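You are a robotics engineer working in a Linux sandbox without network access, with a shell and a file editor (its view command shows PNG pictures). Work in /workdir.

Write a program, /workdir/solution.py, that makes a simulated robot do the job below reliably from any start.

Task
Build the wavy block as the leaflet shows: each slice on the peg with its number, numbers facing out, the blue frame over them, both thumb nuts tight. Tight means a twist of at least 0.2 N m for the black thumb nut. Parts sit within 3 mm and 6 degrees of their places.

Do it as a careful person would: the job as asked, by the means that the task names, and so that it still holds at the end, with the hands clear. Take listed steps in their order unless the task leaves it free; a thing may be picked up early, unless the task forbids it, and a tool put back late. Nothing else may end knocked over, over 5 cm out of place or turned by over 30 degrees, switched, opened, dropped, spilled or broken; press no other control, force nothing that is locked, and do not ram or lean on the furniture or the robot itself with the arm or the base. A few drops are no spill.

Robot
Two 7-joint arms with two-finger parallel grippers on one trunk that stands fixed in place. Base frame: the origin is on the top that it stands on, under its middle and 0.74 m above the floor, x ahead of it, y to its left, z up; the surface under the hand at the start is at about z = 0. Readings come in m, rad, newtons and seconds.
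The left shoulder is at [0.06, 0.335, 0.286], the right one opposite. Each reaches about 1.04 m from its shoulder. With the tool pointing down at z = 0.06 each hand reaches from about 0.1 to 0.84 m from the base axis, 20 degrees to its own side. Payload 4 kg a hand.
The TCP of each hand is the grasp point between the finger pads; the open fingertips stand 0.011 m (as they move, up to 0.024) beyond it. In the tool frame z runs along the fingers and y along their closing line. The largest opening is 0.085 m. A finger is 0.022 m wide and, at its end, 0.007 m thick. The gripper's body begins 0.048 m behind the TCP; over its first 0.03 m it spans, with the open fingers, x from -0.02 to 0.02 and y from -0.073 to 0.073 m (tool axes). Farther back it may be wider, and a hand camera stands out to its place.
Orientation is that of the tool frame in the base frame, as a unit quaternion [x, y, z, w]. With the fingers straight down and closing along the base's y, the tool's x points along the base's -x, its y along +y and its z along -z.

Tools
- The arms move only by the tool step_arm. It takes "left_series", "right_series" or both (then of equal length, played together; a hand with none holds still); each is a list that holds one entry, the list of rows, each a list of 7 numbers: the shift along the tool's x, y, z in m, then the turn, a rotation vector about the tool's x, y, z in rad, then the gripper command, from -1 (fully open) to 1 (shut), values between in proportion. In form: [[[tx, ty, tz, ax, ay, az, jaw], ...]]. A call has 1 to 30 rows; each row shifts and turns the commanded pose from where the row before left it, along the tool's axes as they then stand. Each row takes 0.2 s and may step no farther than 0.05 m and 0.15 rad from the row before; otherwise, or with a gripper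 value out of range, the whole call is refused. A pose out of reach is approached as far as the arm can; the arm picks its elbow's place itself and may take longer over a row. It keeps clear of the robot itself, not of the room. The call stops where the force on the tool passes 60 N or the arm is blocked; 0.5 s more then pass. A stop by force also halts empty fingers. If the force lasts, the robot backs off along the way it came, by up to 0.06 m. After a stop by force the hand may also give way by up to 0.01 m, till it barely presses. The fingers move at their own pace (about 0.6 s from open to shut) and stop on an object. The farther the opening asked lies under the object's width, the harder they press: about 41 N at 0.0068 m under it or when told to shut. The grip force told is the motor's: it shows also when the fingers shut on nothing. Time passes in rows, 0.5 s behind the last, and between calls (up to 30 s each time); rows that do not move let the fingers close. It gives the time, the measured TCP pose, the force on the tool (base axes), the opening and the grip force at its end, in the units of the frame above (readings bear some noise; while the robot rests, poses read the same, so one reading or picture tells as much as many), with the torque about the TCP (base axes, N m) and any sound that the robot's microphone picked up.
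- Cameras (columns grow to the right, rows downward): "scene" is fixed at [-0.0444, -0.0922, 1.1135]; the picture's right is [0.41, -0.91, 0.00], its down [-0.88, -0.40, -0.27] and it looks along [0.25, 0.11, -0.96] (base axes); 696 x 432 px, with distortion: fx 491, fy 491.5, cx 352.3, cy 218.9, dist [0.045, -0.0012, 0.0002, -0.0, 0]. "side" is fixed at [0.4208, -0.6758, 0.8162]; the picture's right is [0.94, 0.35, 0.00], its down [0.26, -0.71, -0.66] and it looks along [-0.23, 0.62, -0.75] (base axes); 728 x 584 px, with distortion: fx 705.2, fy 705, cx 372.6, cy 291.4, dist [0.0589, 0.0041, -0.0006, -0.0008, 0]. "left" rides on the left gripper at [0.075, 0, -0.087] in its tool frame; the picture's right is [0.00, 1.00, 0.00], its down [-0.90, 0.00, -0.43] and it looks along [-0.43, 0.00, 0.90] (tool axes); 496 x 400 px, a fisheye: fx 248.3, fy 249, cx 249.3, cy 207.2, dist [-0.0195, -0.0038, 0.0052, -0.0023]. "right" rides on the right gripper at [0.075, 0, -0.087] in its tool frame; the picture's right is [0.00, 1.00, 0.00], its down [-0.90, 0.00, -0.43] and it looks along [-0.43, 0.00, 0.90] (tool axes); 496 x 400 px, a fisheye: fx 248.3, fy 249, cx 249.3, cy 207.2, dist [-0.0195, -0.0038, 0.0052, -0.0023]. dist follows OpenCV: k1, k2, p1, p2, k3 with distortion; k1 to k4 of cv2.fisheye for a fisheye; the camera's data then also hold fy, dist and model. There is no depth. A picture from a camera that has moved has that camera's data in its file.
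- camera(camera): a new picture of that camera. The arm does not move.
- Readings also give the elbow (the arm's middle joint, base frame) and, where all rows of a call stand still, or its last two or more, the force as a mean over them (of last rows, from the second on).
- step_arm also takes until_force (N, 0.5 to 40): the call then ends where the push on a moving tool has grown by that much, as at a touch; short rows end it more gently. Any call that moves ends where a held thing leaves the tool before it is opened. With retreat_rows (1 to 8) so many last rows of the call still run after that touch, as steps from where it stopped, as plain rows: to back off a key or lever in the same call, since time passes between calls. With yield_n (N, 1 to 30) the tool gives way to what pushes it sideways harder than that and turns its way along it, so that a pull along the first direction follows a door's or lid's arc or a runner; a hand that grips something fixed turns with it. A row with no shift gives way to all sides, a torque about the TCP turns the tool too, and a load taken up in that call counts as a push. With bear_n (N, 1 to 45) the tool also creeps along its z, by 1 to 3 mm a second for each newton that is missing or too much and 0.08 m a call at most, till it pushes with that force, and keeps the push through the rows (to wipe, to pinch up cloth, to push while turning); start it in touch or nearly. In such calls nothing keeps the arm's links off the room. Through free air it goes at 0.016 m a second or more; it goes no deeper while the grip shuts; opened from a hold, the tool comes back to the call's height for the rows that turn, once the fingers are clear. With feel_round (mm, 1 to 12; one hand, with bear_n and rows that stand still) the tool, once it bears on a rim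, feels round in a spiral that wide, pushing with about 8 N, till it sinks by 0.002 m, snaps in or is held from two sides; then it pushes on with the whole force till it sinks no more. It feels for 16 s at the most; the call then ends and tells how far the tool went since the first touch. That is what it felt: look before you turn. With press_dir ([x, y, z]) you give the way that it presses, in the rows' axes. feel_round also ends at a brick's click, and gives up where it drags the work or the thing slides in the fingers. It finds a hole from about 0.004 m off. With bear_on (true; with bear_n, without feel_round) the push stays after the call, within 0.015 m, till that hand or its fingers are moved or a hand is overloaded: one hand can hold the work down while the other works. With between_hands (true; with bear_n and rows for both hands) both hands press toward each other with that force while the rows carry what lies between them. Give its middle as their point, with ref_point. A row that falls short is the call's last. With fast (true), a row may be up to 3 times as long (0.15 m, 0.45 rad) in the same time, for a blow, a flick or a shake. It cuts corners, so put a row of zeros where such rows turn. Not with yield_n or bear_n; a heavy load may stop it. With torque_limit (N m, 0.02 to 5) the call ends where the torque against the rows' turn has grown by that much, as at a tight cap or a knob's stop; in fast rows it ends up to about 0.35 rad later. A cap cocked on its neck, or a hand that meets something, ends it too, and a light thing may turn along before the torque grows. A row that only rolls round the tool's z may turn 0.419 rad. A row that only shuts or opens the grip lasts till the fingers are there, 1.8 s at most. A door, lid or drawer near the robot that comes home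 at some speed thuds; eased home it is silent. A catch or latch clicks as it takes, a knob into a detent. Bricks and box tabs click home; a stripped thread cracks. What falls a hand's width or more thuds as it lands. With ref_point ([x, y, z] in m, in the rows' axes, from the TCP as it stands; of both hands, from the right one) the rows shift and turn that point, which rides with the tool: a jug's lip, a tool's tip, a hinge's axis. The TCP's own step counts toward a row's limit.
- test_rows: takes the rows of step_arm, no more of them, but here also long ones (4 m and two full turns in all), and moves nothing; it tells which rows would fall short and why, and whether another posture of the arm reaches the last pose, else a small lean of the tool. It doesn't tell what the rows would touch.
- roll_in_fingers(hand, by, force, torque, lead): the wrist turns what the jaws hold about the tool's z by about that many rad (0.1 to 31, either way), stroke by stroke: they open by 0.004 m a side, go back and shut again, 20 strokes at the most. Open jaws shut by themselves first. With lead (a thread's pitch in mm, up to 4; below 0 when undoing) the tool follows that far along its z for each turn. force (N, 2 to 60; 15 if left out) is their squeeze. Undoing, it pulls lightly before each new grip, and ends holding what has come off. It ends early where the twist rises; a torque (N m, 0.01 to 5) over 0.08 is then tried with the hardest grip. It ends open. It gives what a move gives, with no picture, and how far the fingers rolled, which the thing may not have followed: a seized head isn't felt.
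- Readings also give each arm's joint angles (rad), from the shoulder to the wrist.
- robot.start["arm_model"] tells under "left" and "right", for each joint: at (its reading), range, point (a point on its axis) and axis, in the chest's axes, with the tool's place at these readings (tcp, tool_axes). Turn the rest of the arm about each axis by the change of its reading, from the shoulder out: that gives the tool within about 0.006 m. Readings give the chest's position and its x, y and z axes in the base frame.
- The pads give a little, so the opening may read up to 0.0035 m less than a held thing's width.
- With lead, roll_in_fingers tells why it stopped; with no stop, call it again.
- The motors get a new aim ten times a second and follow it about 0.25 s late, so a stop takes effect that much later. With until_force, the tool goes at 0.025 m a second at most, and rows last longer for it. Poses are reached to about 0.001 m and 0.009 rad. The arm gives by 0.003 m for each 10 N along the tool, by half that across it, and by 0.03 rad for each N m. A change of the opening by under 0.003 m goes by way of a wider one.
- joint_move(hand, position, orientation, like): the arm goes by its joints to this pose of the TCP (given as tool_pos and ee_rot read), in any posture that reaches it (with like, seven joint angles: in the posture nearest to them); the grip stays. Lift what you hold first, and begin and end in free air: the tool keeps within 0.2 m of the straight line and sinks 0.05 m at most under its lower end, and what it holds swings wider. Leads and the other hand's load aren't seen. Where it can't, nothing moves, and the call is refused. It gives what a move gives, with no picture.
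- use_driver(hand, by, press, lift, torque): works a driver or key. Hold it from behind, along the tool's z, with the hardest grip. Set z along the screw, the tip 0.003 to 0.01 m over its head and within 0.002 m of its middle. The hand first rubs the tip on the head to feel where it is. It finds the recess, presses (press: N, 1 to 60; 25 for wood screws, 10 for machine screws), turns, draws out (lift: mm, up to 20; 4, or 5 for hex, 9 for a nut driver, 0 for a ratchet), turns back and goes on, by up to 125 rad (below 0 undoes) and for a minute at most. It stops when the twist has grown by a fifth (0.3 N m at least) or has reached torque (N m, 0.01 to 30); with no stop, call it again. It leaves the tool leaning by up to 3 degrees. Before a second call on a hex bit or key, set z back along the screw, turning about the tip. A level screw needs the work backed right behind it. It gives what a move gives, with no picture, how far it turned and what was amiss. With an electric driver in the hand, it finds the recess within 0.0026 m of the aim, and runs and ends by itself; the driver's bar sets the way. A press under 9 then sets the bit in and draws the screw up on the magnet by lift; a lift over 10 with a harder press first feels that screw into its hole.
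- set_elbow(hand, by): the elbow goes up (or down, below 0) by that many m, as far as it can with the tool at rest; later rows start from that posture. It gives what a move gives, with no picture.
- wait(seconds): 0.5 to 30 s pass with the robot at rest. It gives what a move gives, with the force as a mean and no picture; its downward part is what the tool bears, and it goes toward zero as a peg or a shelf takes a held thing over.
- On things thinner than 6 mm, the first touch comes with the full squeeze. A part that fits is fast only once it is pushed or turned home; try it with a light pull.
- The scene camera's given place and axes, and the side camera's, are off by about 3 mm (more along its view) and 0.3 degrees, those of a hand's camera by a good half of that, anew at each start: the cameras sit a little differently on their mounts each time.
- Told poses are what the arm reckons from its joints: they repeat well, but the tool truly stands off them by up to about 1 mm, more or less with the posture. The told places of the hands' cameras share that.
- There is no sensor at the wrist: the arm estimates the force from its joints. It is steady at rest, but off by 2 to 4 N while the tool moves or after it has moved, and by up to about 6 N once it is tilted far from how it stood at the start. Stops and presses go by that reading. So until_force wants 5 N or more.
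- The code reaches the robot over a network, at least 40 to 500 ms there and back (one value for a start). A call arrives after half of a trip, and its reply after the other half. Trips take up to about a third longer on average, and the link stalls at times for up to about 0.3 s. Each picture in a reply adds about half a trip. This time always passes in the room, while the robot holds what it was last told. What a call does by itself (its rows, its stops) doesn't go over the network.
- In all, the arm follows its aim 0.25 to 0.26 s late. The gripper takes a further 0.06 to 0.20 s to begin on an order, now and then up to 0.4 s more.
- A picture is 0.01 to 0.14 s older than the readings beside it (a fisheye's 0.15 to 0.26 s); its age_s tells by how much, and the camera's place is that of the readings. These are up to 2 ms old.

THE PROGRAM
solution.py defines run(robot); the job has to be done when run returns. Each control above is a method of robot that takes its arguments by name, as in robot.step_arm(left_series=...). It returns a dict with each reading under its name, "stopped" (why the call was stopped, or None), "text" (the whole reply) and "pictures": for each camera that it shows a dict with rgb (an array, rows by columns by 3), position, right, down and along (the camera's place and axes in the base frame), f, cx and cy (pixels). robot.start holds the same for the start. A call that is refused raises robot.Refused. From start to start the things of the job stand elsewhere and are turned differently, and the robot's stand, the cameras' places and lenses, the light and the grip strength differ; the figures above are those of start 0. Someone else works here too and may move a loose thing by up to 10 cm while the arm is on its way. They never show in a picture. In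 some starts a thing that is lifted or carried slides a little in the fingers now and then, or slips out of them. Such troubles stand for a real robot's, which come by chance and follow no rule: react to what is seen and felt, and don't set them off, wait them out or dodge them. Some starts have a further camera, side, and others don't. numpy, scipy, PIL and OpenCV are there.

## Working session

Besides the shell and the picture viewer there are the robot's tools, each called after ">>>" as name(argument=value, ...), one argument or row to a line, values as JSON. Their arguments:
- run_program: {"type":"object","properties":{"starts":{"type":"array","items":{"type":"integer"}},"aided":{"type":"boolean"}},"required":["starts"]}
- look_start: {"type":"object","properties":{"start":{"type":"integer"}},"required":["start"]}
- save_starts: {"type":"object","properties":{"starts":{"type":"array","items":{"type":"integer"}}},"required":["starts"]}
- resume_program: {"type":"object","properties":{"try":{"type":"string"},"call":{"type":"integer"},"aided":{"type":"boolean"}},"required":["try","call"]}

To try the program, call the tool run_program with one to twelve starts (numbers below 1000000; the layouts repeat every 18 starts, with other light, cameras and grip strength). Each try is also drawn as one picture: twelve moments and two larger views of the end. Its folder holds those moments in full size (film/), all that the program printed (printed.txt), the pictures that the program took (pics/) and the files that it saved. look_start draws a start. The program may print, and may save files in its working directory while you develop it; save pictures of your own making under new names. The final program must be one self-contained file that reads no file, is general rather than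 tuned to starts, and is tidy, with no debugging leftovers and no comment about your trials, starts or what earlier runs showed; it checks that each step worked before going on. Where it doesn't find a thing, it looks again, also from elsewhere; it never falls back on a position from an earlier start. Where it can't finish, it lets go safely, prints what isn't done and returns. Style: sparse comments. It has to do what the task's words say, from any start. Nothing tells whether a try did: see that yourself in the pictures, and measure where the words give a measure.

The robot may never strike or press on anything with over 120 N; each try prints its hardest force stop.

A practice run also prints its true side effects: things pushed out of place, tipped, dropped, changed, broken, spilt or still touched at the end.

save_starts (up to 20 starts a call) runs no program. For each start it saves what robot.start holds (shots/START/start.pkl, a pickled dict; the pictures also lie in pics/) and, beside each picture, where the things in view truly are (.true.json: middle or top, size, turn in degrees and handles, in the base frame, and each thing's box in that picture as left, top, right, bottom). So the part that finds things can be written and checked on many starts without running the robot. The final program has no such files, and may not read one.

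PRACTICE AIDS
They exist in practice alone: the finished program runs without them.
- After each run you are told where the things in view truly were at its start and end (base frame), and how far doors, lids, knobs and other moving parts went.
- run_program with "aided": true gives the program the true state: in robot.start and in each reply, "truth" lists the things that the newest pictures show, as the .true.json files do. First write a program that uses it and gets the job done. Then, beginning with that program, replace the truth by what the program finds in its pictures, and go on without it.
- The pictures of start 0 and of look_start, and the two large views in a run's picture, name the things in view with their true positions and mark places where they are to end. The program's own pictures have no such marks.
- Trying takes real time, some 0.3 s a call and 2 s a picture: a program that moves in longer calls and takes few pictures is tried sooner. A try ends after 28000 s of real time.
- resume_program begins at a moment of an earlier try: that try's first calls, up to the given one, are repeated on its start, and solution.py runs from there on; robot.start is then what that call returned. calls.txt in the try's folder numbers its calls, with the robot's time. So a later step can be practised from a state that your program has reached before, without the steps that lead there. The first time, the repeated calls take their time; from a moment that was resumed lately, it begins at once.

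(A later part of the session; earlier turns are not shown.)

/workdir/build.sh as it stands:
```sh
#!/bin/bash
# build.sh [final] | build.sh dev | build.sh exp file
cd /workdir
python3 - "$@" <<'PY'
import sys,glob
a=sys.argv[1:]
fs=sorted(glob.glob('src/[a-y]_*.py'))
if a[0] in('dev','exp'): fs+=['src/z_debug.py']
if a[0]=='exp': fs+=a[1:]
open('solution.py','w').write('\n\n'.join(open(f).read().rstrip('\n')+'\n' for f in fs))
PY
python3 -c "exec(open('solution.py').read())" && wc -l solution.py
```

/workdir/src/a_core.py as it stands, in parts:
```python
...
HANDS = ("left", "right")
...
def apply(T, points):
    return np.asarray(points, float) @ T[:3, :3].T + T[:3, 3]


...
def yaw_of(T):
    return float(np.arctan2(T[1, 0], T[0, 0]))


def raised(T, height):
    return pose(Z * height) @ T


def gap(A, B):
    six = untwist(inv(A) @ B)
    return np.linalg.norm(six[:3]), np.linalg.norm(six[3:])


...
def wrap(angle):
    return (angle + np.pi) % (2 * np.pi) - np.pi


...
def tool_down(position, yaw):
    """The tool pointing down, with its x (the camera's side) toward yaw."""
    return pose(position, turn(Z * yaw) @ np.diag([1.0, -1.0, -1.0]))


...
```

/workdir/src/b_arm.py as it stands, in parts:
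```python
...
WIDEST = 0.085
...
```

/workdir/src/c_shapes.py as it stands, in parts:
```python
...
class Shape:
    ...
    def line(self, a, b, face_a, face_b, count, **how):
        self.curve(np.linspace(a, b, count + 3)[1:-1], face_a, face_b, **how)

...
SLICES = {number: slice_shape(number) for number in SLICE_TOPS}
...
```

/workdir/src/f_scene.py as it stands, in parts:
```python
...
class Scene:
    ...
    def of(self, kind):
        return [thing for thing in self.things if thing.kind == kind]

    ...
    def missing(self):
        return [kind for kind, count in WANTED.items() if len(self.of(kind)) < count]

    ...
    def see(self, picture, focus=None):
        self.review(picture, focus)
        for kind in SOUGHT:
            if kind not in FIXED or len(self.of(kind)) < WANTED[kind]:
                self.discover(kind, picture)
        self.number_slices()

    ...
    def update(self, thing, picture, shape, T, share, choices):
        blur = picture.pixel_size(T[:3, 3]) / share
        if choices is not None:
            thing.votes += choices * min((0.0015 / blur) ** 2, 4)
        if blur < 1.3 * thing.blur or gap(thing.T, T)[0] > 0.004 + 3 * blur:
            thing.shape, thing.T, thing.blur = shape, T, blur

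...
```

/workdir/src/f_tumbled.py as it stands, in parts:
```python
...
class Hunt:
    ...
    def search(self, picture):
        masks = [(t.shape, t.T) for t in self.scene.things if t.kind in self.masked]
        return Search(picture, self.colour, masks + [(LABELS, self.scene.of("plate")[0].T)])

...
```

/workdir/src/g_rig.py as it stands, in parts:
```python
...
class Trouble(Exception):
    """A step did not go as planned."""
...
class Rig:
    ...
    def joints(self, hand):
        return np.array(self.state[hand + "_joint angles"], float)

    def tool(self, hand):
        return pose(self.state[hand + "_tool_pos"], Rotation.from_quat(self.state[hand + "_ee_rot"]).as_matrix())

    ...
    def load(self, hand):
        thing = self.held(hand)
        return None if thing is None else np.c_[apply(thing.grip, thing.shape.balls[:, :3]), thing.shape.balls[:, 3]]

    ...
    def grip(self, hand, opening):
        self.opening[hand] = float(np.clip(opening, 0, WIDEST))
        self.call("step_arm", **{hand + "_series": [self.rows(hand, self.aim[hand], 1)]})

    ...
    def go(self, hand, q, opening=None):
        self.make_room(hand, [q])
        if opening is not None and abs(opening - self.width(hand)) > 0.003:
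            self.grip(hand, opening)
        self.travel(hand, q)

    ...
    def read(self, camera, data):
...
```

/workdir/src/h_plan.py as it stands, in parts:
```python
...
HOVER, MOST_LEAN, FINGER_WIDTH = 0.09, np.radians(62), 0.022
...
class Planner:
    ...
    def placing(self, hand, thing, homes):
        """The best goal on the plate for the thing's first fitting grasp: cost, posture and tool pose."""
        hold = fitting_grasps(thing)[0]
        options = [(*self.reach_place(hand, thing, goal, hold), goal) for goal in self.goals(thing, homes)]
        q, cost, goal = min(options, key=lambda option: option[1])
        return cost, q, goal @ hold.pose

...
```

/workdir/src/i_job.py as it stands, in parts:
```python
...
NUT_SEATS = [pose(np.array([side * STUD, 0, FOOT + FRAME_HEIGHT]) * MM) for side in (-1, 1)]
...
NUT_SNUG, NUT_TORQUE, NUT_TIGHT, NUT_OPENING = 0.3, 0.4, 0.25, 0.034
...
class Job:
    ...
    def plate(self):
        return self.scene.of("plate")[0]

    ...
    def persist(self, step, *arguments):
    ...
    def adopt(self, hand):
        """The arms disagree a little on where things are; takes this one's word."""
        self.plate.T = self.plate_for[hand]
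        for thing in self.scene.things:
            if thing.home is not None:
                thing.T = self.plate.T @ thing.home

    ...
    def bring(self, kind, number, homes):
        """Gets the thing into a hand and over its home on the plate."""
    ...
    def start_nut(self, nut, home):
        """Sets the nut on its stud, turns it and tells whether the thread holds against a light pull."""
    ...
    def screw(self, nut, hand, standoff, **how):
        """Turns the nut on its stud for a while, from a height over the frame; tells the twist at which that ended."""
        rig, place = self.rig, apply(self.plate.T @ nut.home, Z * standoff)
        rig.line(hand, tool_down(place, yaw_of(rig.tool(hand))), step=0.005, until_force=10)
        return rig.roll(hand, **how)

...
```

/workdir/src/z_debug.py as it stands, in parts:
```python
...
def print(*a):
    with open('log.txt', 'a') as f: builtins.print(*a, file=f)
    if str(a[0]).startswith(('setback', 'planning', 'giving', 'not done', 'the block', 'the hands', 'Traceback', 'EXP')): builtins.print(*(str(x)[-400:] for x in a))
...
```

```bash
cd /workdir; tail -32 runs/031_start0/log.txt | cut -c1-230; for d in runs/025_* runs/028_*; do echo -n "$d "; grep "CALIBRATED left" $d/log.txt | cut -c23-45 | tr '\n' ' '; grep "bear_n': 5" $d/log.txt | sed -E "s/.*step_arm (\w+).*p=(\[[^]]*\]).*q7=([-0-9.]+)(.{0,12}).*/\1 \2 \3 \4/" | tr '\n' ' '; echo; done
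```

```text
     follow nut(0.175,-0.241,0) moved [0.5 0.4 -0.2 | -0.0 -0.1 0.0] there=True support 0.46
   #32 87.9 step_arm left  p=[0.1743, -0.2409, 0.0275] F=[1.3, 0.1, 1.5] w=0.0255 q7=-1.37  
   #33 89.3 step_arm left  p=[0.174, -0.2409, 0.1175] F=[0.8, -0.4, 0.0] w=0.0255 q7=-1.37  
   #34 92.1 joint_move left  p=[0.2915, -0.0542, 0.151] F=[1.2, -0.1, 1.1] w=0.0255 q7=-2.059  
   #35 93.2 step_arm left  p=[0.2896, -0.0542, 0.0911] F=[0.0, 0.2, 1.1] w=0.0255 q7=-2.056  
   picture p017 left (#36) cpu=22
     hole [ 1.2 -0.4  0. ] contrast 1.20
     plate [0.2 0.3 -0.1 | 0.0 -0.0 -0.0] support 0.86
   #37 94.7 step_arm left {'until_force': 8} p=[0.2898, -0.0545, 0.0807] F=[0.9, 0.3, 1.3] w=0.0255 q7=-2.061  
   picture p018 left (#38) cpu=22
     hole [0. 0. 0.] contrast 1.15
     plate [-0.0 0.1 -0.1 | -0.0 0.0 0.1] support 0.85
   #39 96.0 step_arm left {'until_force': 8} p=[0.2895, -0.0552, 0.0734] F=[0.2, -0.1, 0.9] w=0.0255 q7=-2.054  
   #40 97.9 step_arm left {'until_force': 6} p=[0.2893, -0.055, 0.0673] F=[0.8, 0.7, 1.0] w=0.0255 q7=-2.054 stopped in row 6 (left hand): TOUCH's line, as far along as the tool got 
   #41 104.9 step_arm left {'bear_n': 5, 'torque_limit': 0.3} p=[0.2916, -0.0541, 0.0666] F=[-0.6, 2.3, 4.6] w=0.0252 q7=1.326  
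   #42 106.7 step_arm left {'until_force': 7} p=[0.2916, -0.054, 0.0666] F=[0.3, 0.8, 0.4] w=0.0252 q7=1.328 stopped in row 6 (left hand): TOUCH's line, as far along as the tool got 
EXP started True
   #43 108.2 step_arm left  p=[0.292, -0.0549, 0.0664] F=[1.1, -0.7, 1.6] w=0.0339 q7=1.33  
EXP [('nut', [0.29, -0.054, 0.047], 102.0, [0.039, 0.054])]
   #44 109.3 step_arm left {'until_force': 10} p=[0.2893, -0.0555, 0.0638] F=[0.8, -0.6, 1.2] w=0.0344 q7=1.309  
   #45 167.8 roll_in_fingers left {'torque': 0.3, 'by': 12, 'force': 20, 'lead': 1.0} p=[0.2902, -0.054, 0.0624] F=[1.0, 0.2, 1.2] w=0.0381 q7=0.972  {'fingers rolled': 12.008, 'strokes': 6}
EXP 12.01 None [('nut', [0.29, -0.054, 0.045], 134.0, [0.037, 0.052])]
   #46 168.8 step_arm left {'until_force': 10} p=[0.2899, -0.054, 0.0642] F=[1.2, 0.5, 1.0] w=0.0381 q7=0.991  
   #47 227.7 roll_in_fingers left {'torque': 0.3, 'by': 12, 'force': 20, 'lead': 1.0} p=[0.2907, -0.0538, 0.062] F=[1.0, -0.3, 2.2] w=0.0381 q7=0.595  {'fingers rolled': 12.008, 'strokes': 6}
EXP 24.02 None [('nut', [0.29, -0.054, 0.043], 168.0, [0.035, 0.05])]
   #48 228.7 step_arm left {'until_force': 10} p=[0.289, -0.0542, 0.0632] F=[0.7, -0.8, 1.3] w=0.0381 q7=0.586  
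   #49 263.1 roll_in_fingers left {'torque': 0.3, 'by': 8, 'force': 20, 'lead': 1.0} p=[0.2909, -0.0547, 0.0626] F=[2.2, -0.8, 1.4] w=0.0381 q7=1.974  {'fingers rolled': 7.994, 'strokes': 4}
EXP 32.01 None [('nut', [0.29, -0.054, 0.042], 70.0, [0.034, 0.049])]
   #50 264.1 step_arm left {'until_force': 10} p=[0.2897, -0.0541, 0.0637] F=[2.0, -0.4, 1.4] w=0.0381 q7=1.974  
   #51 288.6 roll_in_fingers left {'torque': 0.3, 'by': 4, 'force': 20, 'lead': 1.0} p=[0.2905, -0.0542, 0.0635] F=[0.8, 0.3, 1.2] w=0.0384 q7=-0.035 the twist at the wrist rose to the torque asked for {'fingers rolled': 1.239, 's
EXP 33.25 the twist at the wrist rose to the torque asked for [('nut', [0.29, -0.054, 0.041], -20.0, [0.034, 0.049])]
   #52 290.1 step_arm left  p=[0.2906, -0.0535, 0.154] F=[-0.3, 0.0, 0.9] w=0.0384 q7=0.012  
runs/025_start42 [290.1 -39.1 11.5 | 0.0 right [0.2905, 0.0733, 0.0666] -1.381    left [0.289, -0.1539, 0.0666] 1.393    
runs/025_start43 [290.1 159.3 11.5 | -0. left [0.2904, 0.0457, 0.0658] 0.805    right [0.2891, 0.2746, 0.0663] -1.403    
runs/025_start44 [189.7 60.8 11.5 | 0.0  right [0.1899, 0.1739, 0.0661] -1.21    right [0.1901, -0.054, 0.0668] -1.229    
runs/025_start45 [290.0 59.5 11.5 | 0.0  left [0.2889, -0.0541, 0.067] 1.306    right [0.289, 0.1751, 0.0671] -1.642    
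runs/025_start46 [240.4 -89.7 11.5 | -0. left [0.2418, -0.2039, 0.0666] 1.335    left [0.2408, 0.0243, 0.0666] 1.14    
runs/025_start47 [290.7 -41.0 11.5 | -0. right [0.2902, 0.0741, 0.0667] -1.388    right [0.2902, -0.1548, 0.0669] -1.23    
runs/025_start48 [289.6 -140.4 11.5 | -0 right [0.2907, -0.0259, 0.0668] -1.119    left [0.2912, -0.2539, 0.0666] 1.546    
runs/025_start49 [290.9 59.6 11.5 | -0.0 left [0.287, -0.0558, 0.063] 1.292    left [0.2909, -0.0544, 0.0665] 1.312    left [0.2913, 0.1741, 0.0667] 0.932    
runs/025_start50 [240.6 9.5 11.5 | -0.0  left [0.24, -0.1038, 0.0663] 1.213    right [0.2402, 0.1245, 0.0666] -1.55    
runs/025_start51 [289.7 160.2 11.5 | 0.0 left [0.2905, 0.0461, 0.0669] 0.799    right [0.2896, 0.2745, 0.0671] -1.405    
runs/025_start52 [290.2 60.6 11.5 | -0.0 left [0.2919, -0.0539, 0.0664] 1.312    left [0.2919, 0.1753, 0.0645] 0.922    
runs/025_start53 [290.8 -39.1 11.5 | 0.0 right [0.289, 0.0753, 0.0674] -1.393    left [0.2894, -0.1541, 0.0666] 1.398    
runs/028_start66 [290.3 -138.4 11.5 | 0. right [0.2906, -0.0267, 0.0672] -1.122    left [0.2914, -0.2535, 0.0667] 1.55    
runs/028_start67 [290.4 60.1 11.5 | -0.0 left [0.2898, -0.054, 0.0668] 1.312    left [0.2902, 0.1742, 0.0661] 0.946    
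runs/028_start68 [239.9 10.8 11.5 | 0.0  left [0.2404, -0.1039, 0.0671] 1.22    right [0.2401, 0.1238, 0.0671] -1.545    
runs/028_start69 [289.0 160.1 11.5 | -0. left [0.2905, 0.0463, 0.0667] 0.806    right [0.2906, 0.2739, 0.0668] -1.419    
runs/028_start70 [289.1 60.1 11.5 | 0.0  left [0.2897, -0.0544, 0.0669] 1.311    left [0.2897, 0.1737, 0.0668] 0.927    
runs/028_start71 [290.3 -40.6 11.5 | -0. right [0.2896, 0.074, 0.0674] -1.384    left [0.2901, -0.1541, 0.0666] 1.389    
runs/028_start72 [290.3 60.8 11.5 | 0.0  left [0.2907, -0.0539, 0.0674] 1.309    right [0.2884, 0.175, 0.0665] -1.63    
runs/028_start73 [289.2 -139.7 11.5 | 0. right [0.29, -0.0261, 0.067] -1.117    left [0.2902, -0.2537, 0.0671] 1.545    
runs/028_start74 [290.4 59.4 11.5 | 0.0  right [0.2896, -0.0532, 0.067] -1.011    left [0.2907, 0.1735, 0.0671] 0.939    
runs/028_start75 [289.6 60.5 11.5 | 0.0  left [0.2906, -0.0541, 0.0664] 1.318    right [0.2909, 0.1728, 0.066] -1.627    
runs/028_start76 [289.6 61.0 11.5 | 0.0  right [0.2896, -0.0536, 0.0668] -1.019    left [0.2901, 0.1744, 0.0653] 0.922    
runs/028_start77 [290.1 60.3 11.5 | -0.0 left [0.2899, -0.0537, 0.0671] 1.316    left [0.2895, 0.1741, 0.067] 0.935    
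```

```bash
cd /workdir; cat > t61.py <<'E'
import pickle,re,numpy as np,sys
from scipy.spatial.transform import Rotation as R
def yaw(st,h):
    M=R.from_quat(st[h+'_ee_rot']).as_matrix(); return np.degrees(np.arctan2(M[1,0],M[0,0]))
for d in ('031_start0','028_start75','028_start68'):
    L=open(f'runs/{d}/log.txt').read().split('\n')
    for i,l in enumerate(L):
        if "bear_n': 5" in l:
            h=l.split()[3]
            pics=[re.search(r'p(\d+)',x)[1] for x in L[:i] if x.strip().startswith('picture')]
            a,b=[pickle.load(open(f'runs/{d}/p{p}.pkl','rb'))['state'] for p in (pics[-3],pics[-1])]
            q=float(re.search(r'q7=([-0-9.]+)',l)[1])
            tw=abs(q-b[h+'_joint angles'][6])
            print(d,h,'pick',a[h+'_tool_pos'],'carry turn %.0f'%(yaw(b,h)-yaw(a,h)),'twirl %.0f'%np.degrees(tw),'total %.0f'%((yaw(b,h)-yaw(a,h)-np.degrees(tw))%360))
E
python3 t61.py; grep roll_in runs/028_start68/log.txt | cut -c1-250
```

```text
031_start0 left pick [0.1744, -0.2412, 0.0278] carry turn 60 twirl 194 total 226
028_start75 left pick [0.254, -0.1932, 0.0279] carry turn 90 twirl 193 total 256
028_start75 right pick [0.3921, 0.2596, 0.0266] carry turn -120 twirl 207 total 33
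028_start68 left pick [0.3765, -0.2752, 0.0279] carry turn 60 twirl 196 total 224
028_start68 right pick [0.4283, 0.2038, 0.0283] carry turn 240 twirl 200 total 40
   #292 670.3 roll_in_fingers left {'torque': 0.3, 'by': 31, 'force': 20, 'lead': 1.0} p=[0.2401, -0.1039, 0.0621] F=[-0.8, -0.4, 0.3] w=0.0381 q7=2.892  {'fingers rolled': 14.312, 'strokes': 6}
   #294 743.3 roll_in_fingers left {'torque': 0.3, 'by': 31, 'force': 20, 'lead': 1.0} p=[0.2398, -0.1044, 0.0616] F=[-0.9, 0.2, -0.1] w=0.0381 q7=2.901  {'fingers rolled': 15.708, 'strokes': 6}
   #296 795.6 roll_in_fingers left {'torque': 0.3, 'by': 31, 'force': 20, 'lead': 1.0} p=[0.2399, -0.1046, 0.0639] F=[-1.0, 0.4, 0.1] w=0.0381 q7=0.538 the twist at the wrist rose to the torque asked for {'fingers rolled': 7.226, 'strokes': 5}
   #299 810.6 roll_in_fingers left {'torque': 0.4, 'by': 4, 'force': 60} p=[0.2402, -0.1036, 0.0609] F=[-2.4, 1.2, -0.1] w=0.0381 q7=0.716 the twist at the wrist rose to the torque asked for {'fingers rolled': 0.017, 'strokes': 2}
   #323 925.7 roll_in_fingers right {'torque': 0.3, 'by': 31, 'force': 20, 'lead': 1.0} p=[0.2399, 0.1245, 0.0612] F=[0.5, -0.9, 0.7] w=0.0381 q7=-2.131  {'fingers rolled': 12.915, 'strokes': 5}
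   #325 986.4 roll_in_fingers right {'torque': 0.3, 'by': 31, 'force': 20, 'lead': 1.0} p=[0.2402, 0.1243, 0.0625] F=[0.4, -2.2, 0.7] w=0.0381 q7=-2.911  {'fingers rolled': 13.439, 'strokes': 5}
   #327 1041.8 roll_in_fingers right {'torque': 0.3, 'by': 31, 'force': 20, 'lead': 1.0} p=[0.2397, 0.1246, 0.0645] F=[1.5, -1.7, -0.8] w=0.0381 q7=-2.063 the twist at the wrist rose to the torque asked for {'fingers rolled': 5.096, 'strokes': 6}
   #330 1077.0 roll_in_fingers right {'torque': 0.4, 'by': 4, 'force': 60} p=[0.2391, 0.1235, 0.0609] F=[2.0, -0.9, -0.3] w=0.0384 q7=-2.855  {'fingers rolled': 3.997, 'strokes': 3}
   #332 1101.6 roll_in_fingers right {'torque': 0.3, 'by': 4, 'force': 60} p=[0.2398, 0.124, 0.0617] F=[1.9, -1.2, 0.7] w=0.039 q7=0.271 the twist at the wrist rose to the torque asked for {'fingers rolled': 0.017, 'strokes': 2}
```

```bash
cd /workdir; ls shots | tr '\n' ' '; cat > exp15.py <<'E'
import json, glob
def _things_of(r):
    ts = r['truth']; return ts['things'] if isinstance(ts, dict) else ts
def _layout(robot):
    def key(ts): return np.array([t['centre'][:2] for t in ts if t['name'] == 'block slice'])
    mine = key(_things_of(robot.start))
    def miss(n):
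        other = key(json.load(open(glob.glob(f'/workdir/shots/{n}/pics/*scene.true.json')[0]))['things'])
        return np.median(np.linalg.norm(mine[:, None] - other, axis=2).min(1))
    return min(range(18), key=miss)
def _truth(rig, hand, nut):
    ts = _things_of(rig.robot.camera(camera=hand))
    _truth.all = [(t['name'][-3:], t['centre'][2], t['yaw'], t['foot_top_z']) for t in ts if t['centre'][2] > 0.015 and ('nut' in t['name'] or 'frame' in t['name'])]
    ts = [t for t in ts if 'nut' in t['name'] and np.linalg.norm(np.array(t['centre'][:2]) - nut.T[:2, 3]) < 0.02]
    return ts[0]['yaw'] if ts else np.nan
def _count(rig, nut, expected):
    yaw = _truth(rig, nut.arm, nut)
    if yaw == yaw:
        nut.turned += expected + np.degrees(wrap(np.radians(nut.yaw - yaw - expected))); nut.yaw = yaw
    return nut.turned
def _step(rig, hand, rows):
    r = rig.robot.step_arm(**{hand + '_series': [rows]}); rig.state.update(r); rig.aim[hand] = rig.tool(hand)
    return r[hand + '_moment'][2]
def _goto(job, nut):
    rig, hand = job.rig, nut.arm
    if np.linalg.norm(rig.tool(hand)[:3, 3] - nut.T[:3, 3]) > 0.05:
        for h in HANDS: rig.line(h, raised(rig.aim[h], max(0.15 - rig.tool(h)[2, 3], 0)))
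        job.adopt(hand); rig.go(hand, job.planner.placing(hand, nut, [nut.home])[1], NUT_OPENING)
def _stroke(job, nut, groups):
    rig, hand = job.rig, nut.arm
    _goto(job, nut)
    jaw = 1 - 2 * 0.036 / WIDEST; rig.opening[hand] = 0.036
    back = rig.joints(hand)[6] * rig.arms[hand].signs[6] + 1.3
    _step(rig, hand, [[0, 0, 0, 0, 0, 0, jaw]])
    n = int(abs(back) / 0.4) + 1
    _step(rig, hand, [[0, 0, 0, 0, 0, -back / n, jaw]] * n)
    rig.line(hand, tool_down(apply(job.plate.T @ nut.home, Z * 0.028), yaw_of(rig.tool(hand))), step=0.005, until_force=10)
    base = np.mean([_step(rig, hand, [[0, 0, 0, 0, 0, 0.02, jaw]]) for _ in range(8)][2:])
    _step(rig, hand, [[0, 0, 0, 0, 0, 0, 1.0]])
    out, start = [], nut.turned
    for g in range(groups):
        M = [_step(rig, hand, [[0, 0, 0, 0, 0, 0.1, 1.0]]) for _ in range(4)]
        out.append((np.mean(M), _count(rig, nut, 10)))
        if np.mean(M) - base > 0.55: break
    _step(rig, hand, [[0, 0, 0, 0, 0, 0, jaw]])
    after = np.mean([_step(rig, hand, [[0, 0, 0, 0, 0, 0.02, jaw]]) for _ in range(8)][2:])
    print('EXP', nut.label, 'base %.2f %.2f' % (base, after), ' '.join('%.2f@%d' % (m - (base + after) / 2, y) for m, y in out), _truth.all)
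    return nut.turned - start
def _start(job, label, down):
    rig = job.rig
    done = [t for t in job.scene.of("nut") if t.home is not None]
    def once():
        nut, home = job.bring("nut", None, [s for s in NUT_SEATS if all(gap(t.home, s)[0] > 0.01 for t in done)])
        if not job.start_nut(nut, home): raise Trouble('no catch')
        return nut, home
    nut, home = job.persist(once)
    nut.arm = hand = nut.hand
    nut.hand, nut.home, nut.T, nut.label, nut.turned = None, home, job.plate.T @ home, label, 0
    rig.grip(hand, NUT_OPENING)
    nut.yaw = _truth(rig, hand, nut); print('EXP', label, hand, 'started', _truth.all)
    total = 0
    while total < down - 0.2:
        t = job.screw(nut, hand, 0.031, by=min(down - total, 14), force=20, torque=0.3, lead=1.0)
        by = rig.state['fingers rolled']; total += by
        print('EXP', label, 'rolled', round(total, 2), rig.state['stopped'], _count(rig, nut, np.degrees(by)))
        if t: break
    return nut
def run(robot):
    kind = {0: 'A', 14: 'B', 10: 'C', 3: 'D', 12: 'D'}[_layout(robot)]
    print('EXP kind', kind)
    job = Job(robot); rig = job.rig
    for camera in ("scene", *HANDS):
        job.scene.see(rig.read(camera, rig.state["pictures"][camera]))
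    job.search(lambda: job.scene.of("plate") and job.scene.of("leaflet"))
    for hand in HANDS:
        job.persist(job.calibrate, hand)
    job.search(lambda: not job.scene.missing())
    if kind in 'CD':
        for number in SLICES: job.persist(job.add_slice, number)
    if kind != 'A': job.persist(job.add_frame)
    def lift(nut): rig.line(nut.arm, raised(rig.aim[nut.arm], HOVER))
    if kind in 'ABC':
        for label in ('first', 'second')[:1 + (kind != 'A')]:
            nut = _start(job, label, 28 if label == 'first' else 24)
            for _ in range(6):
                if _stroke(job, nut, 6) < 25: break
            lift(nut)
    else:
        nuts = []
        for label in ('first', 'second'):
            nuts.append(_start(job, label, 30)); lift(nuts[-1])
        for groups in (5, 3, 3, 4, 4):
            moved = [_stroke(job, nut, groups) for nut in nuts[::-1]]
            if max(moved) < 10: break
        for h in HANDS: rig.line(h, raised(rig.aim[h], max(0.15 - rig.tool(h)[2, 3], 0)))
E
./build.sh exp exp15.py
```

```text
0 1 10 11 12 13 14 15 16 17 2 3 4 5 6 7 8 9 2320 solution.py
```

>>> run_program(
  starts=[0,68,46,75,30],
  aided=true,
)

```text
start 0: the program ran to its end; ended at 413 s after 254 calls; force stops 0; side effects: none; picture: runs/032_start0/film.png
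truly, at the start (base frame, m): block slice middle [0.488, -0.202, 0.026], turned 75.0 degrees; block slice middle [0.113, 0.08, 0.022], turned -122.0 degrees; block slice middle [0.194, -0.174, 0.029], turned 64.0 degrees; block slice middle [0.347, 0.303, 0.034], turned -67.0 degrees; block slice middle [0.435, -0.287, 0.035], turned 168.0 degrees; block slice middle [0.281, -0.225, 0.034], turned -123.0 degrees; block slice middle [0.334, 0.42, 0.029], turned -28.0 degrees; block slice middle [0.202, 0.449, 0.027], turned 51.0 degrees; blue clamp frame middle [0.423, 0.06, 0.007], turned -88.0 degrees; black thumb nut middle [0.199, 0.213, 0.008], turned -46.0 degrees; black thumb nut middle [0.176, -0.241, 0.008], turned -80.0 degrees; leaflet middle [0.583, 0.048, 0.133], turned -90.0 degrees; filament spool middle [0.605, -0.41, 0.033], turned 90.0 degrees
truly, at the end (base frame, m): block slice middle [0.488, -0.202, 0.026], turned 75.0 degrees; block slice middle [0.113, 0.08, 0.022], turned -122.0 degrees; block slice middle [0.194, -0.174, 0.029], turned 64.0 degrees; block slice middle [0.347, 0.303, 0.034], turned -67.0 degrees; block slice middle [0.435, -0.287, 0.035], turned 168.0 degrees; block slice middle [0.281, -0.225, 0.034], turned -123.0 degrees; block slice middle [0.334, 0.42, 0.029], turned -28.0 degrees; block slice middle [0.202, 0.449, 0.027], turned 51.0 degrees; blue clamp frame middle [0.423, 0.06, 0.007], turned -88.0 degrees; black thumb nut middle [0.29, -0.054, 0.041], turned -76.0 degrees; black thumb nut middle [0.176, -0.241, 0.008], turned -80.0 degrees; leaflet middle [0.583, 0.048, 0.133], turned -90.0 degrees; filament spool middle [0.605, 0.53, 0.033], turned 90.0 degrees
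EXP kind A
EXP first right started [('nut', 0.047, 44.0, [0.039, 0.054])]
EXP first rolled 14.0 None 803.0
EXP first rolled 27.09 None 1552.0
EXP first rolled 28.0 None 1605.0
EXP first base 0.16 0.16 0.04@1628 -0.01@1651 0.06@1675 0.02@1698 0.00@1722 0.05@1746 [('nut', 0.042, 98.0, [0.034, 0.049])]
EXP first base 0.14 0.17 0.09@1768 -0.01@1791 0.04@1814 0.04@1836 0.05@1858 0.03@1881 [('nut', 0.042, -37.0, [0.034, 0.049])]
EXP first base 0.17 0.11 0.09@1901 0.32@1920 0.31@1920 0.43@1920 0.37@1920 0.38@1920 [('nut', 0.041, -76.0, [0.034, 0.049])]
EXP first base 0.15 0.20 0.29@1920 0.31@1920 0.41@1920 0.31@1920 0.34@1920 0.26@1920 [('nut', 0.041, -76.0, [0.034, 0.049])]

start 68: the program ran to its end; ended at 1113 s after 710 calls; force stops 0; side effects: none; picture: runs/032_start68/film.png
truly, at the start (base frame, m): block slice middle [0.283, -0.339, 0.026], turned -152.0 degrees; block slice middle [0.352, 0.339, 0.022], turned -55.0 degrees; block slice middle [0.226, -0.167, 0.029], turned -112.0 degrees; block slice middle [0.286, 0.237, 0.034], turned -44.0 degrees; block slice middle [0.477, -0.226, 0.035], turned -17.0 degrees; block slice middle [0.278, -0.225, 0.034], turned -109.0 degrees; block slice middle [0.041, 0.237, 0.029], turned 69.0 degrees; block slice middle [0.108, 0.122, 0.027], turned 156.0 degrees; blue clamp frame middle [0.376, 0.044, 0.007], turned -89.0 degrees; black thumb nut middle [0.428, 0.204, 0.008], turned 5.0 degrees; black thumb nut middle [0.377, -0.276, 0.008], turned -47.0 degrees; filament spool middle [0.555, -0.46, 0.033], turned 90.0 degrees; leaflet middle [0.556, 0.093, 0.133], turned -90.0 degrees
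truly, at the end (base frame, m): block slice middle [0.283, -0.339, 0.026], turned -152.0 degrees; block slice middle [0.352, 0.339, 0.022], turned -55.0 degrees; block slice middle [0.226, -0.167, 0.029], turned -112.0 degrees; block slice middle [0.286, 0.237, 0.034], turned -44.0 degrees; block slice middle [0.477, -0.226, 0.035], turned -17.0 degrees; block slice middle [0.278, -0.225, 0.034], turned -109.0 degrees; block slice middle [0.041, 0.237, 0.029], turned 69.0 degrees; block slice middle [0.108, 0.122, 0.027], turned 156.0 degrees; blue clamp frame middle [0.24, 0.01, 0.026], turned -90.0 degrees; black thumb nut middle [0.24, -0.104, 0.041], turned -7.0 degrees; black thumb nut middle [0.24, 0.124, 0.041], turned 95.0 degrees; leaflet middle [0.556, 0.093, 0.133], turned -90.0 degrees; filament spool middle [0.555, 0.48, 0.033], turned 90.0 degrees
4.0 None 797.0
EXP first rolled 28.0 None 1598.0
EXP first base 0.04 -0.01 0.03@1621 0.07@1644 0.01@1666 0.07@1689 0.15@1712 0.05@1734 [('ame', 0.026, -90.0, [0.019, 0.033]), ('nut', 0.042, 134.0, [0.034, 0.049])]
EXP first base -0.01 0.08 -0.03@1757 0.07@1780 -0.10@1802 -0.03@1825 0.04@1847 -0.13@1868 [('ame', 0.026, -90.0, [0.019, 0.033]), ('nut', 0.042, 0.0, [0.034, 0.049])]
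EXP first base 0.07 0.04 -0.04@1891 -0.08@1914 -0.10@1937 0.00@1960 -0.14@1982 -0.09@2005 [('ame', 0.026, -90.0, [0.019, 0.033]), ('nut', 0.041, -137.0, [0.034, 0.049])]
EXP first base -0.02 -0.13 0.03@2028 -0.03@2050 0.11@2073 0.04@2095 -0.02@2117 0.06@2140 [('ame', 0.026, -90.0, [0.019, 0.033]), ('nut', 0.041, 88.0, [0.033, 0.048])]
EXP first base -0.00 -0.15 -0.01@2162 0.15@2185 0.12@2203 0.31@2221 0.32@2229 0.42@2230 [('ame', 0.026, -90.0, [0.019, 0.033]), ('nut', 0.041, -2.0, [0.033, 0.048])]
EXP first base 0.19 0.06 0.32@2231 0.21@2232 0.01@2232 0.15@2233 0.14@2234 0.08@2235 [('ame', 0.026, -90.0, [0.019, 0.033]), ('nut', 0.041, -7.0, [0.033, 0.048])]
EXP second right started [('ame', 0.026, -90.0, [0.019, 0.033]), ('nut', 0.041, -7.0, [0.033, 0.048]), ('nut', 0.047, 134.0, [0.039, 0.054])]
EXP second rolled 13.27 None 760.0
EXP second rolled 24.0 None 1375.0
EXP second base -0.02 -0.11 0.04@1397 0.12@1420 0.04@1443 0.04@1466 -0.02@1488 -0.15@1511 [('ame', 0.026, -90.0, [0.019, 0.033]), ('nut', 0.041, -7.0, [0.033, 0.048]), ('nut', 0.043, 63.0, [0.035, 0.05])]
EXP second base -0.07 -0.02 -0.09@1535 0.01@1557 -0.02@1580 0.04@1603 -0.04@1626 0.03@1649 [('ame', 0.026, -90.0, [0.019, 0.033]), ('nut', 0.041, -7.0, [0.033, 0.048]), ('nut', 0.042, -75.0, [0.035, 0.05])]
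EXP second base -0.16 -0.03 -0.01@1673 -0.02@1695 0.02@1718 0.00@1741 0.02@1764 0.07@1787 [('ame', 0.026, -90.0, [0.019, 0.033]), ('nut', 0.041, -7.0, [0.033, 0.048]), ('nut', 0.042, 147.0, [0.034, 0.049])]
EXP second base -0.09 -0.04 -0.03@1809 -0.06@1831 -0.13@1854 0.05@1877 0.00@1899 0.02@1922 [('ame', 0.026, -90.0, [0.019, 0.033]), ('nut', 0.041, -7.0, [0.033, 0.048]), ('nut', 0.041, 12.0, [0.034, 0.049])]
EXP second base 0.00 -0.08 0.03@1945 -0.03@1969 -0.04@1992 -0.08@2016 0.04@2039 0.01@2062 [('ame', 0.026, -90.0, [0.019, 0.033]), ('nut', 0.041, -7.0, [0.033, 0.048]), ('nut', 0.041, -128.0, [0.033, 0.049])]
EXP second base 0.04 0.07 -0.13@2085 -0.16@2108 -0.15@2131 -0.09@2154 -0.04@2177 0.20@2199 [('ame', 0.026, -90.0, [0.019, 0.033]), ('nut', 0.041, -7.0, [0.033, 0.048]), ('nut', 0.041, 95.0, [0.033, 0.048])]

start 46: the program ran to its end; ended at 1248 s after 897 calls; force stops 0; side effects: none; picture: runs/032_start46/film.png
truly, at the start (base frame, m): block slice middle [0.315, -0.382, 0.026], turned 111.0 degrees; block slice middle [0.245, 0.198, 0.022], turned 150.0 degrees; block slice middle [0.406, -0.397, 0.029], turned 175.0 degrees; block slice middle [0.362, 0.254, 0.034], turned -69.0 degrees; block slice middle [0.24, -0.486, 0.035], turned 79.0 degrees; block slice middle [0.179, -0.312, 0.034], turned -70.0 degrees; block slice middle [0.076, -0.112, 0.029], turned -106.0 degrees; block slice middle [0.144, 0.202, 0.027], turned 173.0 degrees; blue clamp frame middle [0.375, -0.149, 0.007], turned -96.0 degrees; black thumb nut middle [0.422, 0.161, 0.008], turned -43.0 degrees; black thumb nut middle [0.244, -0.327, 0.008], turned 171.0 degrees; filament spool middle [0.555, -0.56, 0.033], turned 90.0 degrees; leaflet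 middle [0.552, -0.109, 0.133], turned -93.0 degrees
truly, at the end (base frame, m): block slice middle [0.24, -0.025, 0.038], turned -90.0 degrees; block slice middle [0.24, -0.044, 0.034], turned -90.0 degrees; block slice middle [0.24, -0.062, 0.041], turned -90.0 degrees; block slice middle [0.24, -0.081, 0.046], turned -90.0 degrees; block slice middle [0.24, -0.099, 0.047], turned -90.0 degrees; block slice middle [0.24, -0.118, 0.046], turned -90.0 degrees; block slice middle [0.24, -0.136, 0.041], turned -90.0 degrees; block slice middle [0.24, -0.155, 0.039], turned -90.0 degrees; blue clamp frame middle [0.241, -0.091, 0.027], turned -90.0 degrees; black thumb nut middle [0.24, -0.204, 0.041], turned 162.0 degrees; black thumb nut middle [0.24, 0.024, 0.042], turned 89.0 degrees; leaflet middle [0.552, -0.109, 0.133], turned -93.0 degrees
EXP kind C
EXP first left started [('ame', 0.027, -90.0, [0.02, 0.034]), ('nut', 0.047, -165.0, [0.039, 0.054])]
EXP first rolled 14.0 None 801.9999999999999
EXP first rolled 28.0 None 1605.0
EXP first base -0.25 -0.18 0.08@1628 0.08@1651 0.01@1674 0.17@1697 0.09@1720 0.11@1743 [('ame', 0.027, -90.0, [0.02, 0.034]), ('nut', 0.042, -108.0, [0.034, 0.049])]
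EXP first base -0.10 -0.19 0.07@1765 0.05@1788 -0.02@1811 -0.06@1834 0.05@1856 0.05@1879 [('ame', 0.027, -90.0, [0.02, 0.034]), ('nut', 0.042, 116.0, [0.034, 0.049])]
EXP first base -0.28 -0.11 0.07@1901 0.04@1924 0.05@1947 0.02@1969 0.02@1992 0.10@2015 [('ame', 0.028, -90.0, [0.019, 0.036]), ('nut', 0.041, -20.0, [0.034, 0.049])]
EXP first base -0.10 -0.14 0.04@2038 -0.01@2061 -0.05@2084 -0.00@2106 -0.03@2129 0.11@2151 [('ame', 0.028, -90.0, [0.019, 0.036]), ('nut', 0.041, -156.0, [0.033, 0.048])]
EXP first base -0.17 -0.17 0.35@2165 0.37@2175 0.48@2185 0.35@2186 0.26@2187 0.37@2188 [('ame', 0.027, -90.0, [0.019, 0.036]), ('nut', 0.041, 167.0, [0.033, 0.048])]
EXP first base -0.19 -0.13 0.41@2189 0.44@2190 0.41@2191 0.27@2192 0.29@2192 0.42@2194 [('ame', 0.027, -90.0, [0.019, 0.036]), ('nut', 0.041, 161.0, [0.033, 0.048])]
EXP second left started [('ame', 0.027, -90.0, [0.019, 0.036]), ('nut', 0.041, 161.0, [0.033, 0.048]), ('nut', 0.047, 167.0, [0.039, 0.054])]
EXP second rolled 14.0 None 804.0
EXP second rolled 24.0 None 1377.0
EXP second base -0.24 -0.20 0.15@1399 0.17@1422 0.29@1445 0.21@1468 0.15@1490 0.22@1513 [('ame', 0.027, -90.0, [0.019, 0.035]), ('nut', 0.041, 162.0, [0.033, 0.048]), ('nut', 0.043, 94.0, [0.035, 0.05])]
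EXP second base -0.28 -0.20 0.27@1535 0.32@1557 0.26@1579 0.32@1602 0.35@1624 0.25@1646 [('ame', 0.027, -90.0, [0.019, 0.035]), ('nut', 0.041, 162.0, [0.033, 0.048]), ('nut', 0.042, -39.0, [0.035, 0.05])]
EXP second base -0.05 -0.15 0.17@1668 0.14@1691 0.22@1713 0.25@1734 0.26@1742 0.33@1764 [('ame', 0.027, -90.0, [0.019, 0.034]), ('nut', 0.041, 162.0, [0.033, 0.048]), ('nut', 0.042, -157.0, [0.034, 0.049])]
EXP second base -0.11 -0.16 0.30@1786 0.38@1808 0.40@1830 0.32@1838 0.35@1848 0.34@1859 [('ame', 0.027, -90.0, [0.019, 0.034]), ('nut', 0.041, 162.0, [0.033, 0.048]), ('nut', 0.042, 108.0, [0.034, 0.049])]
EXP second base -0.06 -0.18 0.43@1867 0.16@1868 0.38@1872 0.38@1875 0.28@1875 0.24@1878 [('ame', 0.027, -90.0, [0.019, 0.034]), ('nut', 0.041, 162.0, [0.033, 0.048]), ('nut', 0.042, 89.0, [0.034, 0.049])]

start 75: the program ran to its end; ended at 1425 s after 798 calls; force stops 0; side effects: none; picture: runs/032_start75/film.png
truly, at the start (base frame, m): block slice middle [0.408, -0.348, 0.026], turned -130.0 degrees; block slice middle [0.186, 0.343, 0.022], turned -140.0 degrees; block slice middle [0.167, -0.024, 0.029], turned -153.0 degrees; block slice middle [0.366, 0.319, 0.034], turned -81.0 degrees; block slice middle [0.577, -0.192, 0.035], turned -24.0 degrees; block slice middle [0.294, -0.239, 0.034], turned -91.0 degrees; block slice middle [0.277, 0.27, 0.029], turned 155.0 degrees; block slice middle [0.435, 0.152, 0.027], turned -97.0 degrees; blue clamp frame middle [0.399, -0.038, 0.007], turned -82.0 degrees; black thumb nut middle [0.391, 0.261, 0.008], turned -150.0 degrees; black thumb nut middle [0.255, -0.194, 0.008], turned -171.0 degrees; leaflet middle [0.607, 0.078, 0.133], turned -95.0 degrees; filament spool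 middle [0.605, -0.41, 0.033], turned 90.0 degrees
truly, at the end (base frame, m): block slice middle [0.29, 0.125, 0.037], turned -90.0 degrees; block slice middle [0.29, 0.106, 0.034], turned -90.0 degrees; block slice middle [0.29, 0.088, 0.04], turned -90.0 degrees; block slice middle [0.29, 0.069, 0.046], turned -90.0 degrees; block slice middle [0.29, 0.051, 0.047], turned -90.0 degrees; block slice middle [0.29, 0.032, 0.046], turned -90.0 degrees; block slice middle [0.29, 0.013, 0.041], turned -90.0 degrees; block slice middle [0.29, -0.005, 0.039], turned -90.0 degrees; blue clamp frame middle [0.29, 0.06, 0.027], turned -90.0 degrees; black thumb nut middle [0.29, 0.174, 0.041], turned 6.0 degrees; black thumb nut middle [0.29, -0.054, 0.041], turned -134.0 degrees; leaflet middle [0.607, 0.078, 0.133], turned -95.0 degrees; filament spool middle [0.605, -0.41, 0.033], turned 90.0 degrees
EXP kind D
setback: the slice slipped out of the fingers
EXP first left started [('ame', 0.027, -90.0, [0.02, 0.034]), ('nut', 0.047, 45.0, [0.039, 0.054])]
EXP first rolled 14.0 None 802.0
EXP first rolled 28.0 None 1604.0
EXP first rolled 30.0 None 1719.0
EXP second right started [('ame', 0.027, -90.0, [0.02, 0.034]), ('nut', 0.047, -149.0, [0.039, 0.054]), ('nut', 0.042, 126.0, [0.034, 0.049])]
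EXP second rolled 13.79 None 788.9999999999998
EXP second rolled 27.79 None 1588.9999999999995
EXP second rolled 30.0 None 1715.9999999999995
EXP second base 0.02 0.04 0.03@1737 0.01@1760 0.03@1783 0.01@1805 0.05@1828 [('ame', 0.027, -90.0, [0.02, 0.034]), ('nut', 0.042, -178.0, [0.034, 0.049]), ('nut', 0.042, 126.0, [0.034, 0.049])]
EXP first base 0.03 -0.00 0.02@1742 0.01@1765 0.10@1787 0.00@1810 0.01@1833 [('ame', 0.027, -90.0, [0.02, 0.034]), ('nut', 0.042, -178.0, [0.034, 0.049]), ('nut', 0.042, 12.0, [0.034, 0.049])]
EXP second base 0.06 0.07 0.00@1852 0.02@1876 0.02@1899 [('ame', 0.027, -90.0, [0.02, 0.034]), ('nut', 0.041, 111.0, [0.034, 0.049]), ('nut', 0.042, 12.0, [0.034, 0.049])]
EXP first base 0.07 0.02 0.01@1856 -0.01@1878 0.10@1901 [('ame', 0.027, -90.0, [0.02, 0.034]), ('nut', 0.041, 110.0, [0.034, 0.049]), ('nut', 0.041, -56.0, [0.034, 0.049])]
EXP second base 0.03 -0.02 0.07@1918 0.10@1940 0.08@1962 [('ame', 0.027, -90.0, [0.02, 0.034]), ('nut', 0.041, 48.0, [0.034, 0.049]), ('nut', 0.041, -56.0, [0.034, 0.049])]
EXP first base 0.06 0.07 0.10@1923 0.10@1934 0.15@1952 [('ame', 0.027, -90.0, [0.02, 0.034]), ('nut', 0.041, 48.0, [0.034, 0.049]), ('nut', 0.041, -107.0, [0.034, 0.049])]
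EXP second base 0.05 0.02 0.12@1974 0.22@1995 0.15@1999 0.21@2002 [('ame', 0.027, -90.0, [0.02, 0.034]), ('nut', 0.041, 8.0, [0.034, 0.049]), ('nut', 0.041, -107.0, [0.034, 0.049])]
EXP first base 0.04 0.07 0.17@1963 0.16@1972 0.23@1973 0.18@1973 [('ame', 0.027, -90.0, [0.02, 0.034]), ('nut', 0.041, 8.0, [0.034, 0.049]), ('nut', 0.041, -128.0, [0.034, 0.049])]
EXP second base 0.04 0.06 0.14@2002 0.12@2003 0.07@2003 0.19@2004 [('ame', 0.027, -90.0, [0.02, 0.034]), ('nut', 0.041, 6.0, [0.034, 0.049]), ('nut', 0.041, -128.0, [0.034, 0.049])]
EXP first base 0.08 0.11 0.15@1974 0.11@1978 0.10@1979 0.08@1979 [('ame', 0.027, -90.0, [0.02, 0.034]), ('nut', 0.041, 6.0, [0.034, 0.049]), ('nut', 0.041, -134.0, [0.034, 0.049])]

start 30: the program ran to its end; ended at 1591 s after 763 calls; force stops 0; side effects: none; picture: runs/032_start30/film.png
truly, at the start (base frame, m): block slice middle [0.459, -0.458, 0.026], turned -174.0 degrees; block slice middle [0.096, 0.098, 0.022], turned 62.0 degrees; block slice middle [0.233, -0.343, 0.029], turned -95.0 degrees; block slice middle [0.401, 0.121, 0.034], turned -54.0 degrees; block slice middle [0.33, -0.497, 0.035], turned 86.0 degrees; block slice middle [0.136, -0.387, 0.034], turned -80.0 degrees; block slice middle [0.272, 0.088, 0.029], turned -180.0 degrees; block slice middle [0.484, 0.142, 0.027], turned 114.0 degrees; blue clamp frame middle [0.456, -0.105, 0.007], turned -90.0 degrees; black thumb nut middle [0.167, 0.177, 0.008], turned 48.0 degrees; black thumb nut middle [0.334, -0.443, 0.008], turned -53.0 degrees; leaflet middle [0.612, -0.172, 0.133], turned -91.0 degrees; filament spool middle [0.605, -0.61, 0.033], turned 90.0 degrees
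truly, at the end (base frame, m): block slice middle [0.29, -0.075, 0.037], turned -90.0 degrees; block slice middle [0.29, -0.093, 0.034], turned -90.0 degrees; block slice middle [0.29, -0.112, 0.04], turned -90.0 degrees; block slice middle [0.29, -0.131, 0.046], turned -90.0 degrees; block slice middle [0.29, -0.149, 0.047], turned -90.0 degrees; block slice middle [0.29, -0.168, 0.046], turned -90.0 degrees; block slice middle [0.29, -0.186, 0.041], turned -90.0 degrees; block slice middle [0.29, -0.205, 0.039], turned -90.0 degrees; blue clamp frame middle [0.29, -0.141, 0.027], turned -90.0 degrees; black thumb nut middle [0.29, -0.026, 0.041], turned -172.0 degrees; black thumb nut middle [0.29, -0.254, 0.041], turned -108.0 degrees; leaflet middle [0.612, -0.172, 0.133], turned -91.0 degrees; filament spool middle [0.605, 0.33, 0.033], turned 90.0 degrees
EXP kind D
EXP first right started [('ame', 0.027, -90.0, [0.02, 0.034]), ('nut', 0.047, 44.0, [0.039, 0.054])]
EXP first rolled 14.0 None 803.0
EXP first rolled 28.0 None 1605.0
EXP first rolled 30.0 None 1720.0
EXP second left started [('ame', 0.027, -90.0, [0.02, 0.034]), ('nut', 0.042, 124.0, [0.034, 0.049]), ('nut', 0.047, 132.0, [0.039, 0.054])]
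EXP second rolled 13.79 None 788.0
EXP second rolled 27.79 None 1590.0
EXP second rolled 30.0 None 1717.0
EXP second base 0.03 0.09 -0.00@1739 -0.04@1762 0.01@1784 -0.01@1806 -0.02@1828 [('ame', 0.027, -90.0, [0.02, 0.034]), ('nut', 0.042, 124.0, [0.034, 0.049]), ('nut', 0.042, 104.0, [0.034, 0.049])]
EXP first base 0.22 0.07 -0.08@1743 -0.01@1765 -0.08@1788 -0.04@1811 0.05@1834 [('ame', 0.027, -90.0, [0.02, 0.034]), ('nut', 0.042, 10.0, [0.034, 0.049]), ('nut', 0.042, 104.0, [0.034, 0.049])]
EXP second base 0.08 0.04 0.00@1851 0.02@1874 -0.01@1897 [('ame', 0.027, -90.0, [0.02, 0.034]), ('nut', 0.042, 10.0, [0.034, 0.049]), ('nut', 0.041, 35.0, [0.034, 0.049])]
EXP first base 0.11 -0.06 0.11@1855 0.09@1877 0.08@1899 [('ame', 0.027, -90.0, [0.02, 0.034]), ('nut', 0.041, -55.0, [0.034, 0.049]), ('nut', 0.041, 35.0, [0.034, 0.049])]
EXP second base 0.06 0.02 -0.05@1919 -0.01@1941 0.03@1961 [('ame', 0.027, -90.0, [0.02, 0.034]), ('nut', 0.041, -55.0, [0.034, 0.049]), ('nut', 0.041, -29.0, [0.034, 0.049])]
EXP first base -0.03 0.11 0.17@1921 0.16@1939 0.13@1960 [('ame', 0.027, -90.0, [0.02, 0.034]), ('nut', 0.041, -116.0, [0.034, 0.049]), ('nut', 0.041, -29.0, [0.034, 0.049])]
EXP second base 0.01 0.03 0.17@1974 0.26@1994 0.26@2016 0.34@2037 [('ame', 0.027, -90.0, [0.02, 0.034]), ('nut', 0.041, -116.0, [0.034, 0.049]), ('nut', 0.041, -105.0, [0.034, 0.049])]
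EXP first base 0.12 0.12 0.23@1970 0.26@1991 0.42@2008 0.27@2009 [('ame', 0.027, -90.0, [0.02, 0.034]), ('nut', 0.041, -165.0, [0.034, 0.049]), ('nut', 0.041, -105.0, [0.034, 0.049])]
EXP second base 0.06 -0.00 0.24@2038 0.29@2039 0.22@2039 0.17@2040 [('ame', 0.027, -90.0, [0.02, 0.034]), ('nut', 0.041, -165.0, [0.034, 0.049]), ('nut', 0.041, -108.0, [0.034, 0.049])]
EXP first base 0.14 0.03 0.39@2012 0.29@2014 0.17@2015 0.18@2016 [('ame', 0.027, -90.0, [0.02, 0.034]), ('nut', 0.041, -172.0, [0.034, 0.049]), ('nut', 0.041, -108.0, [0.034, 0.049])]
```

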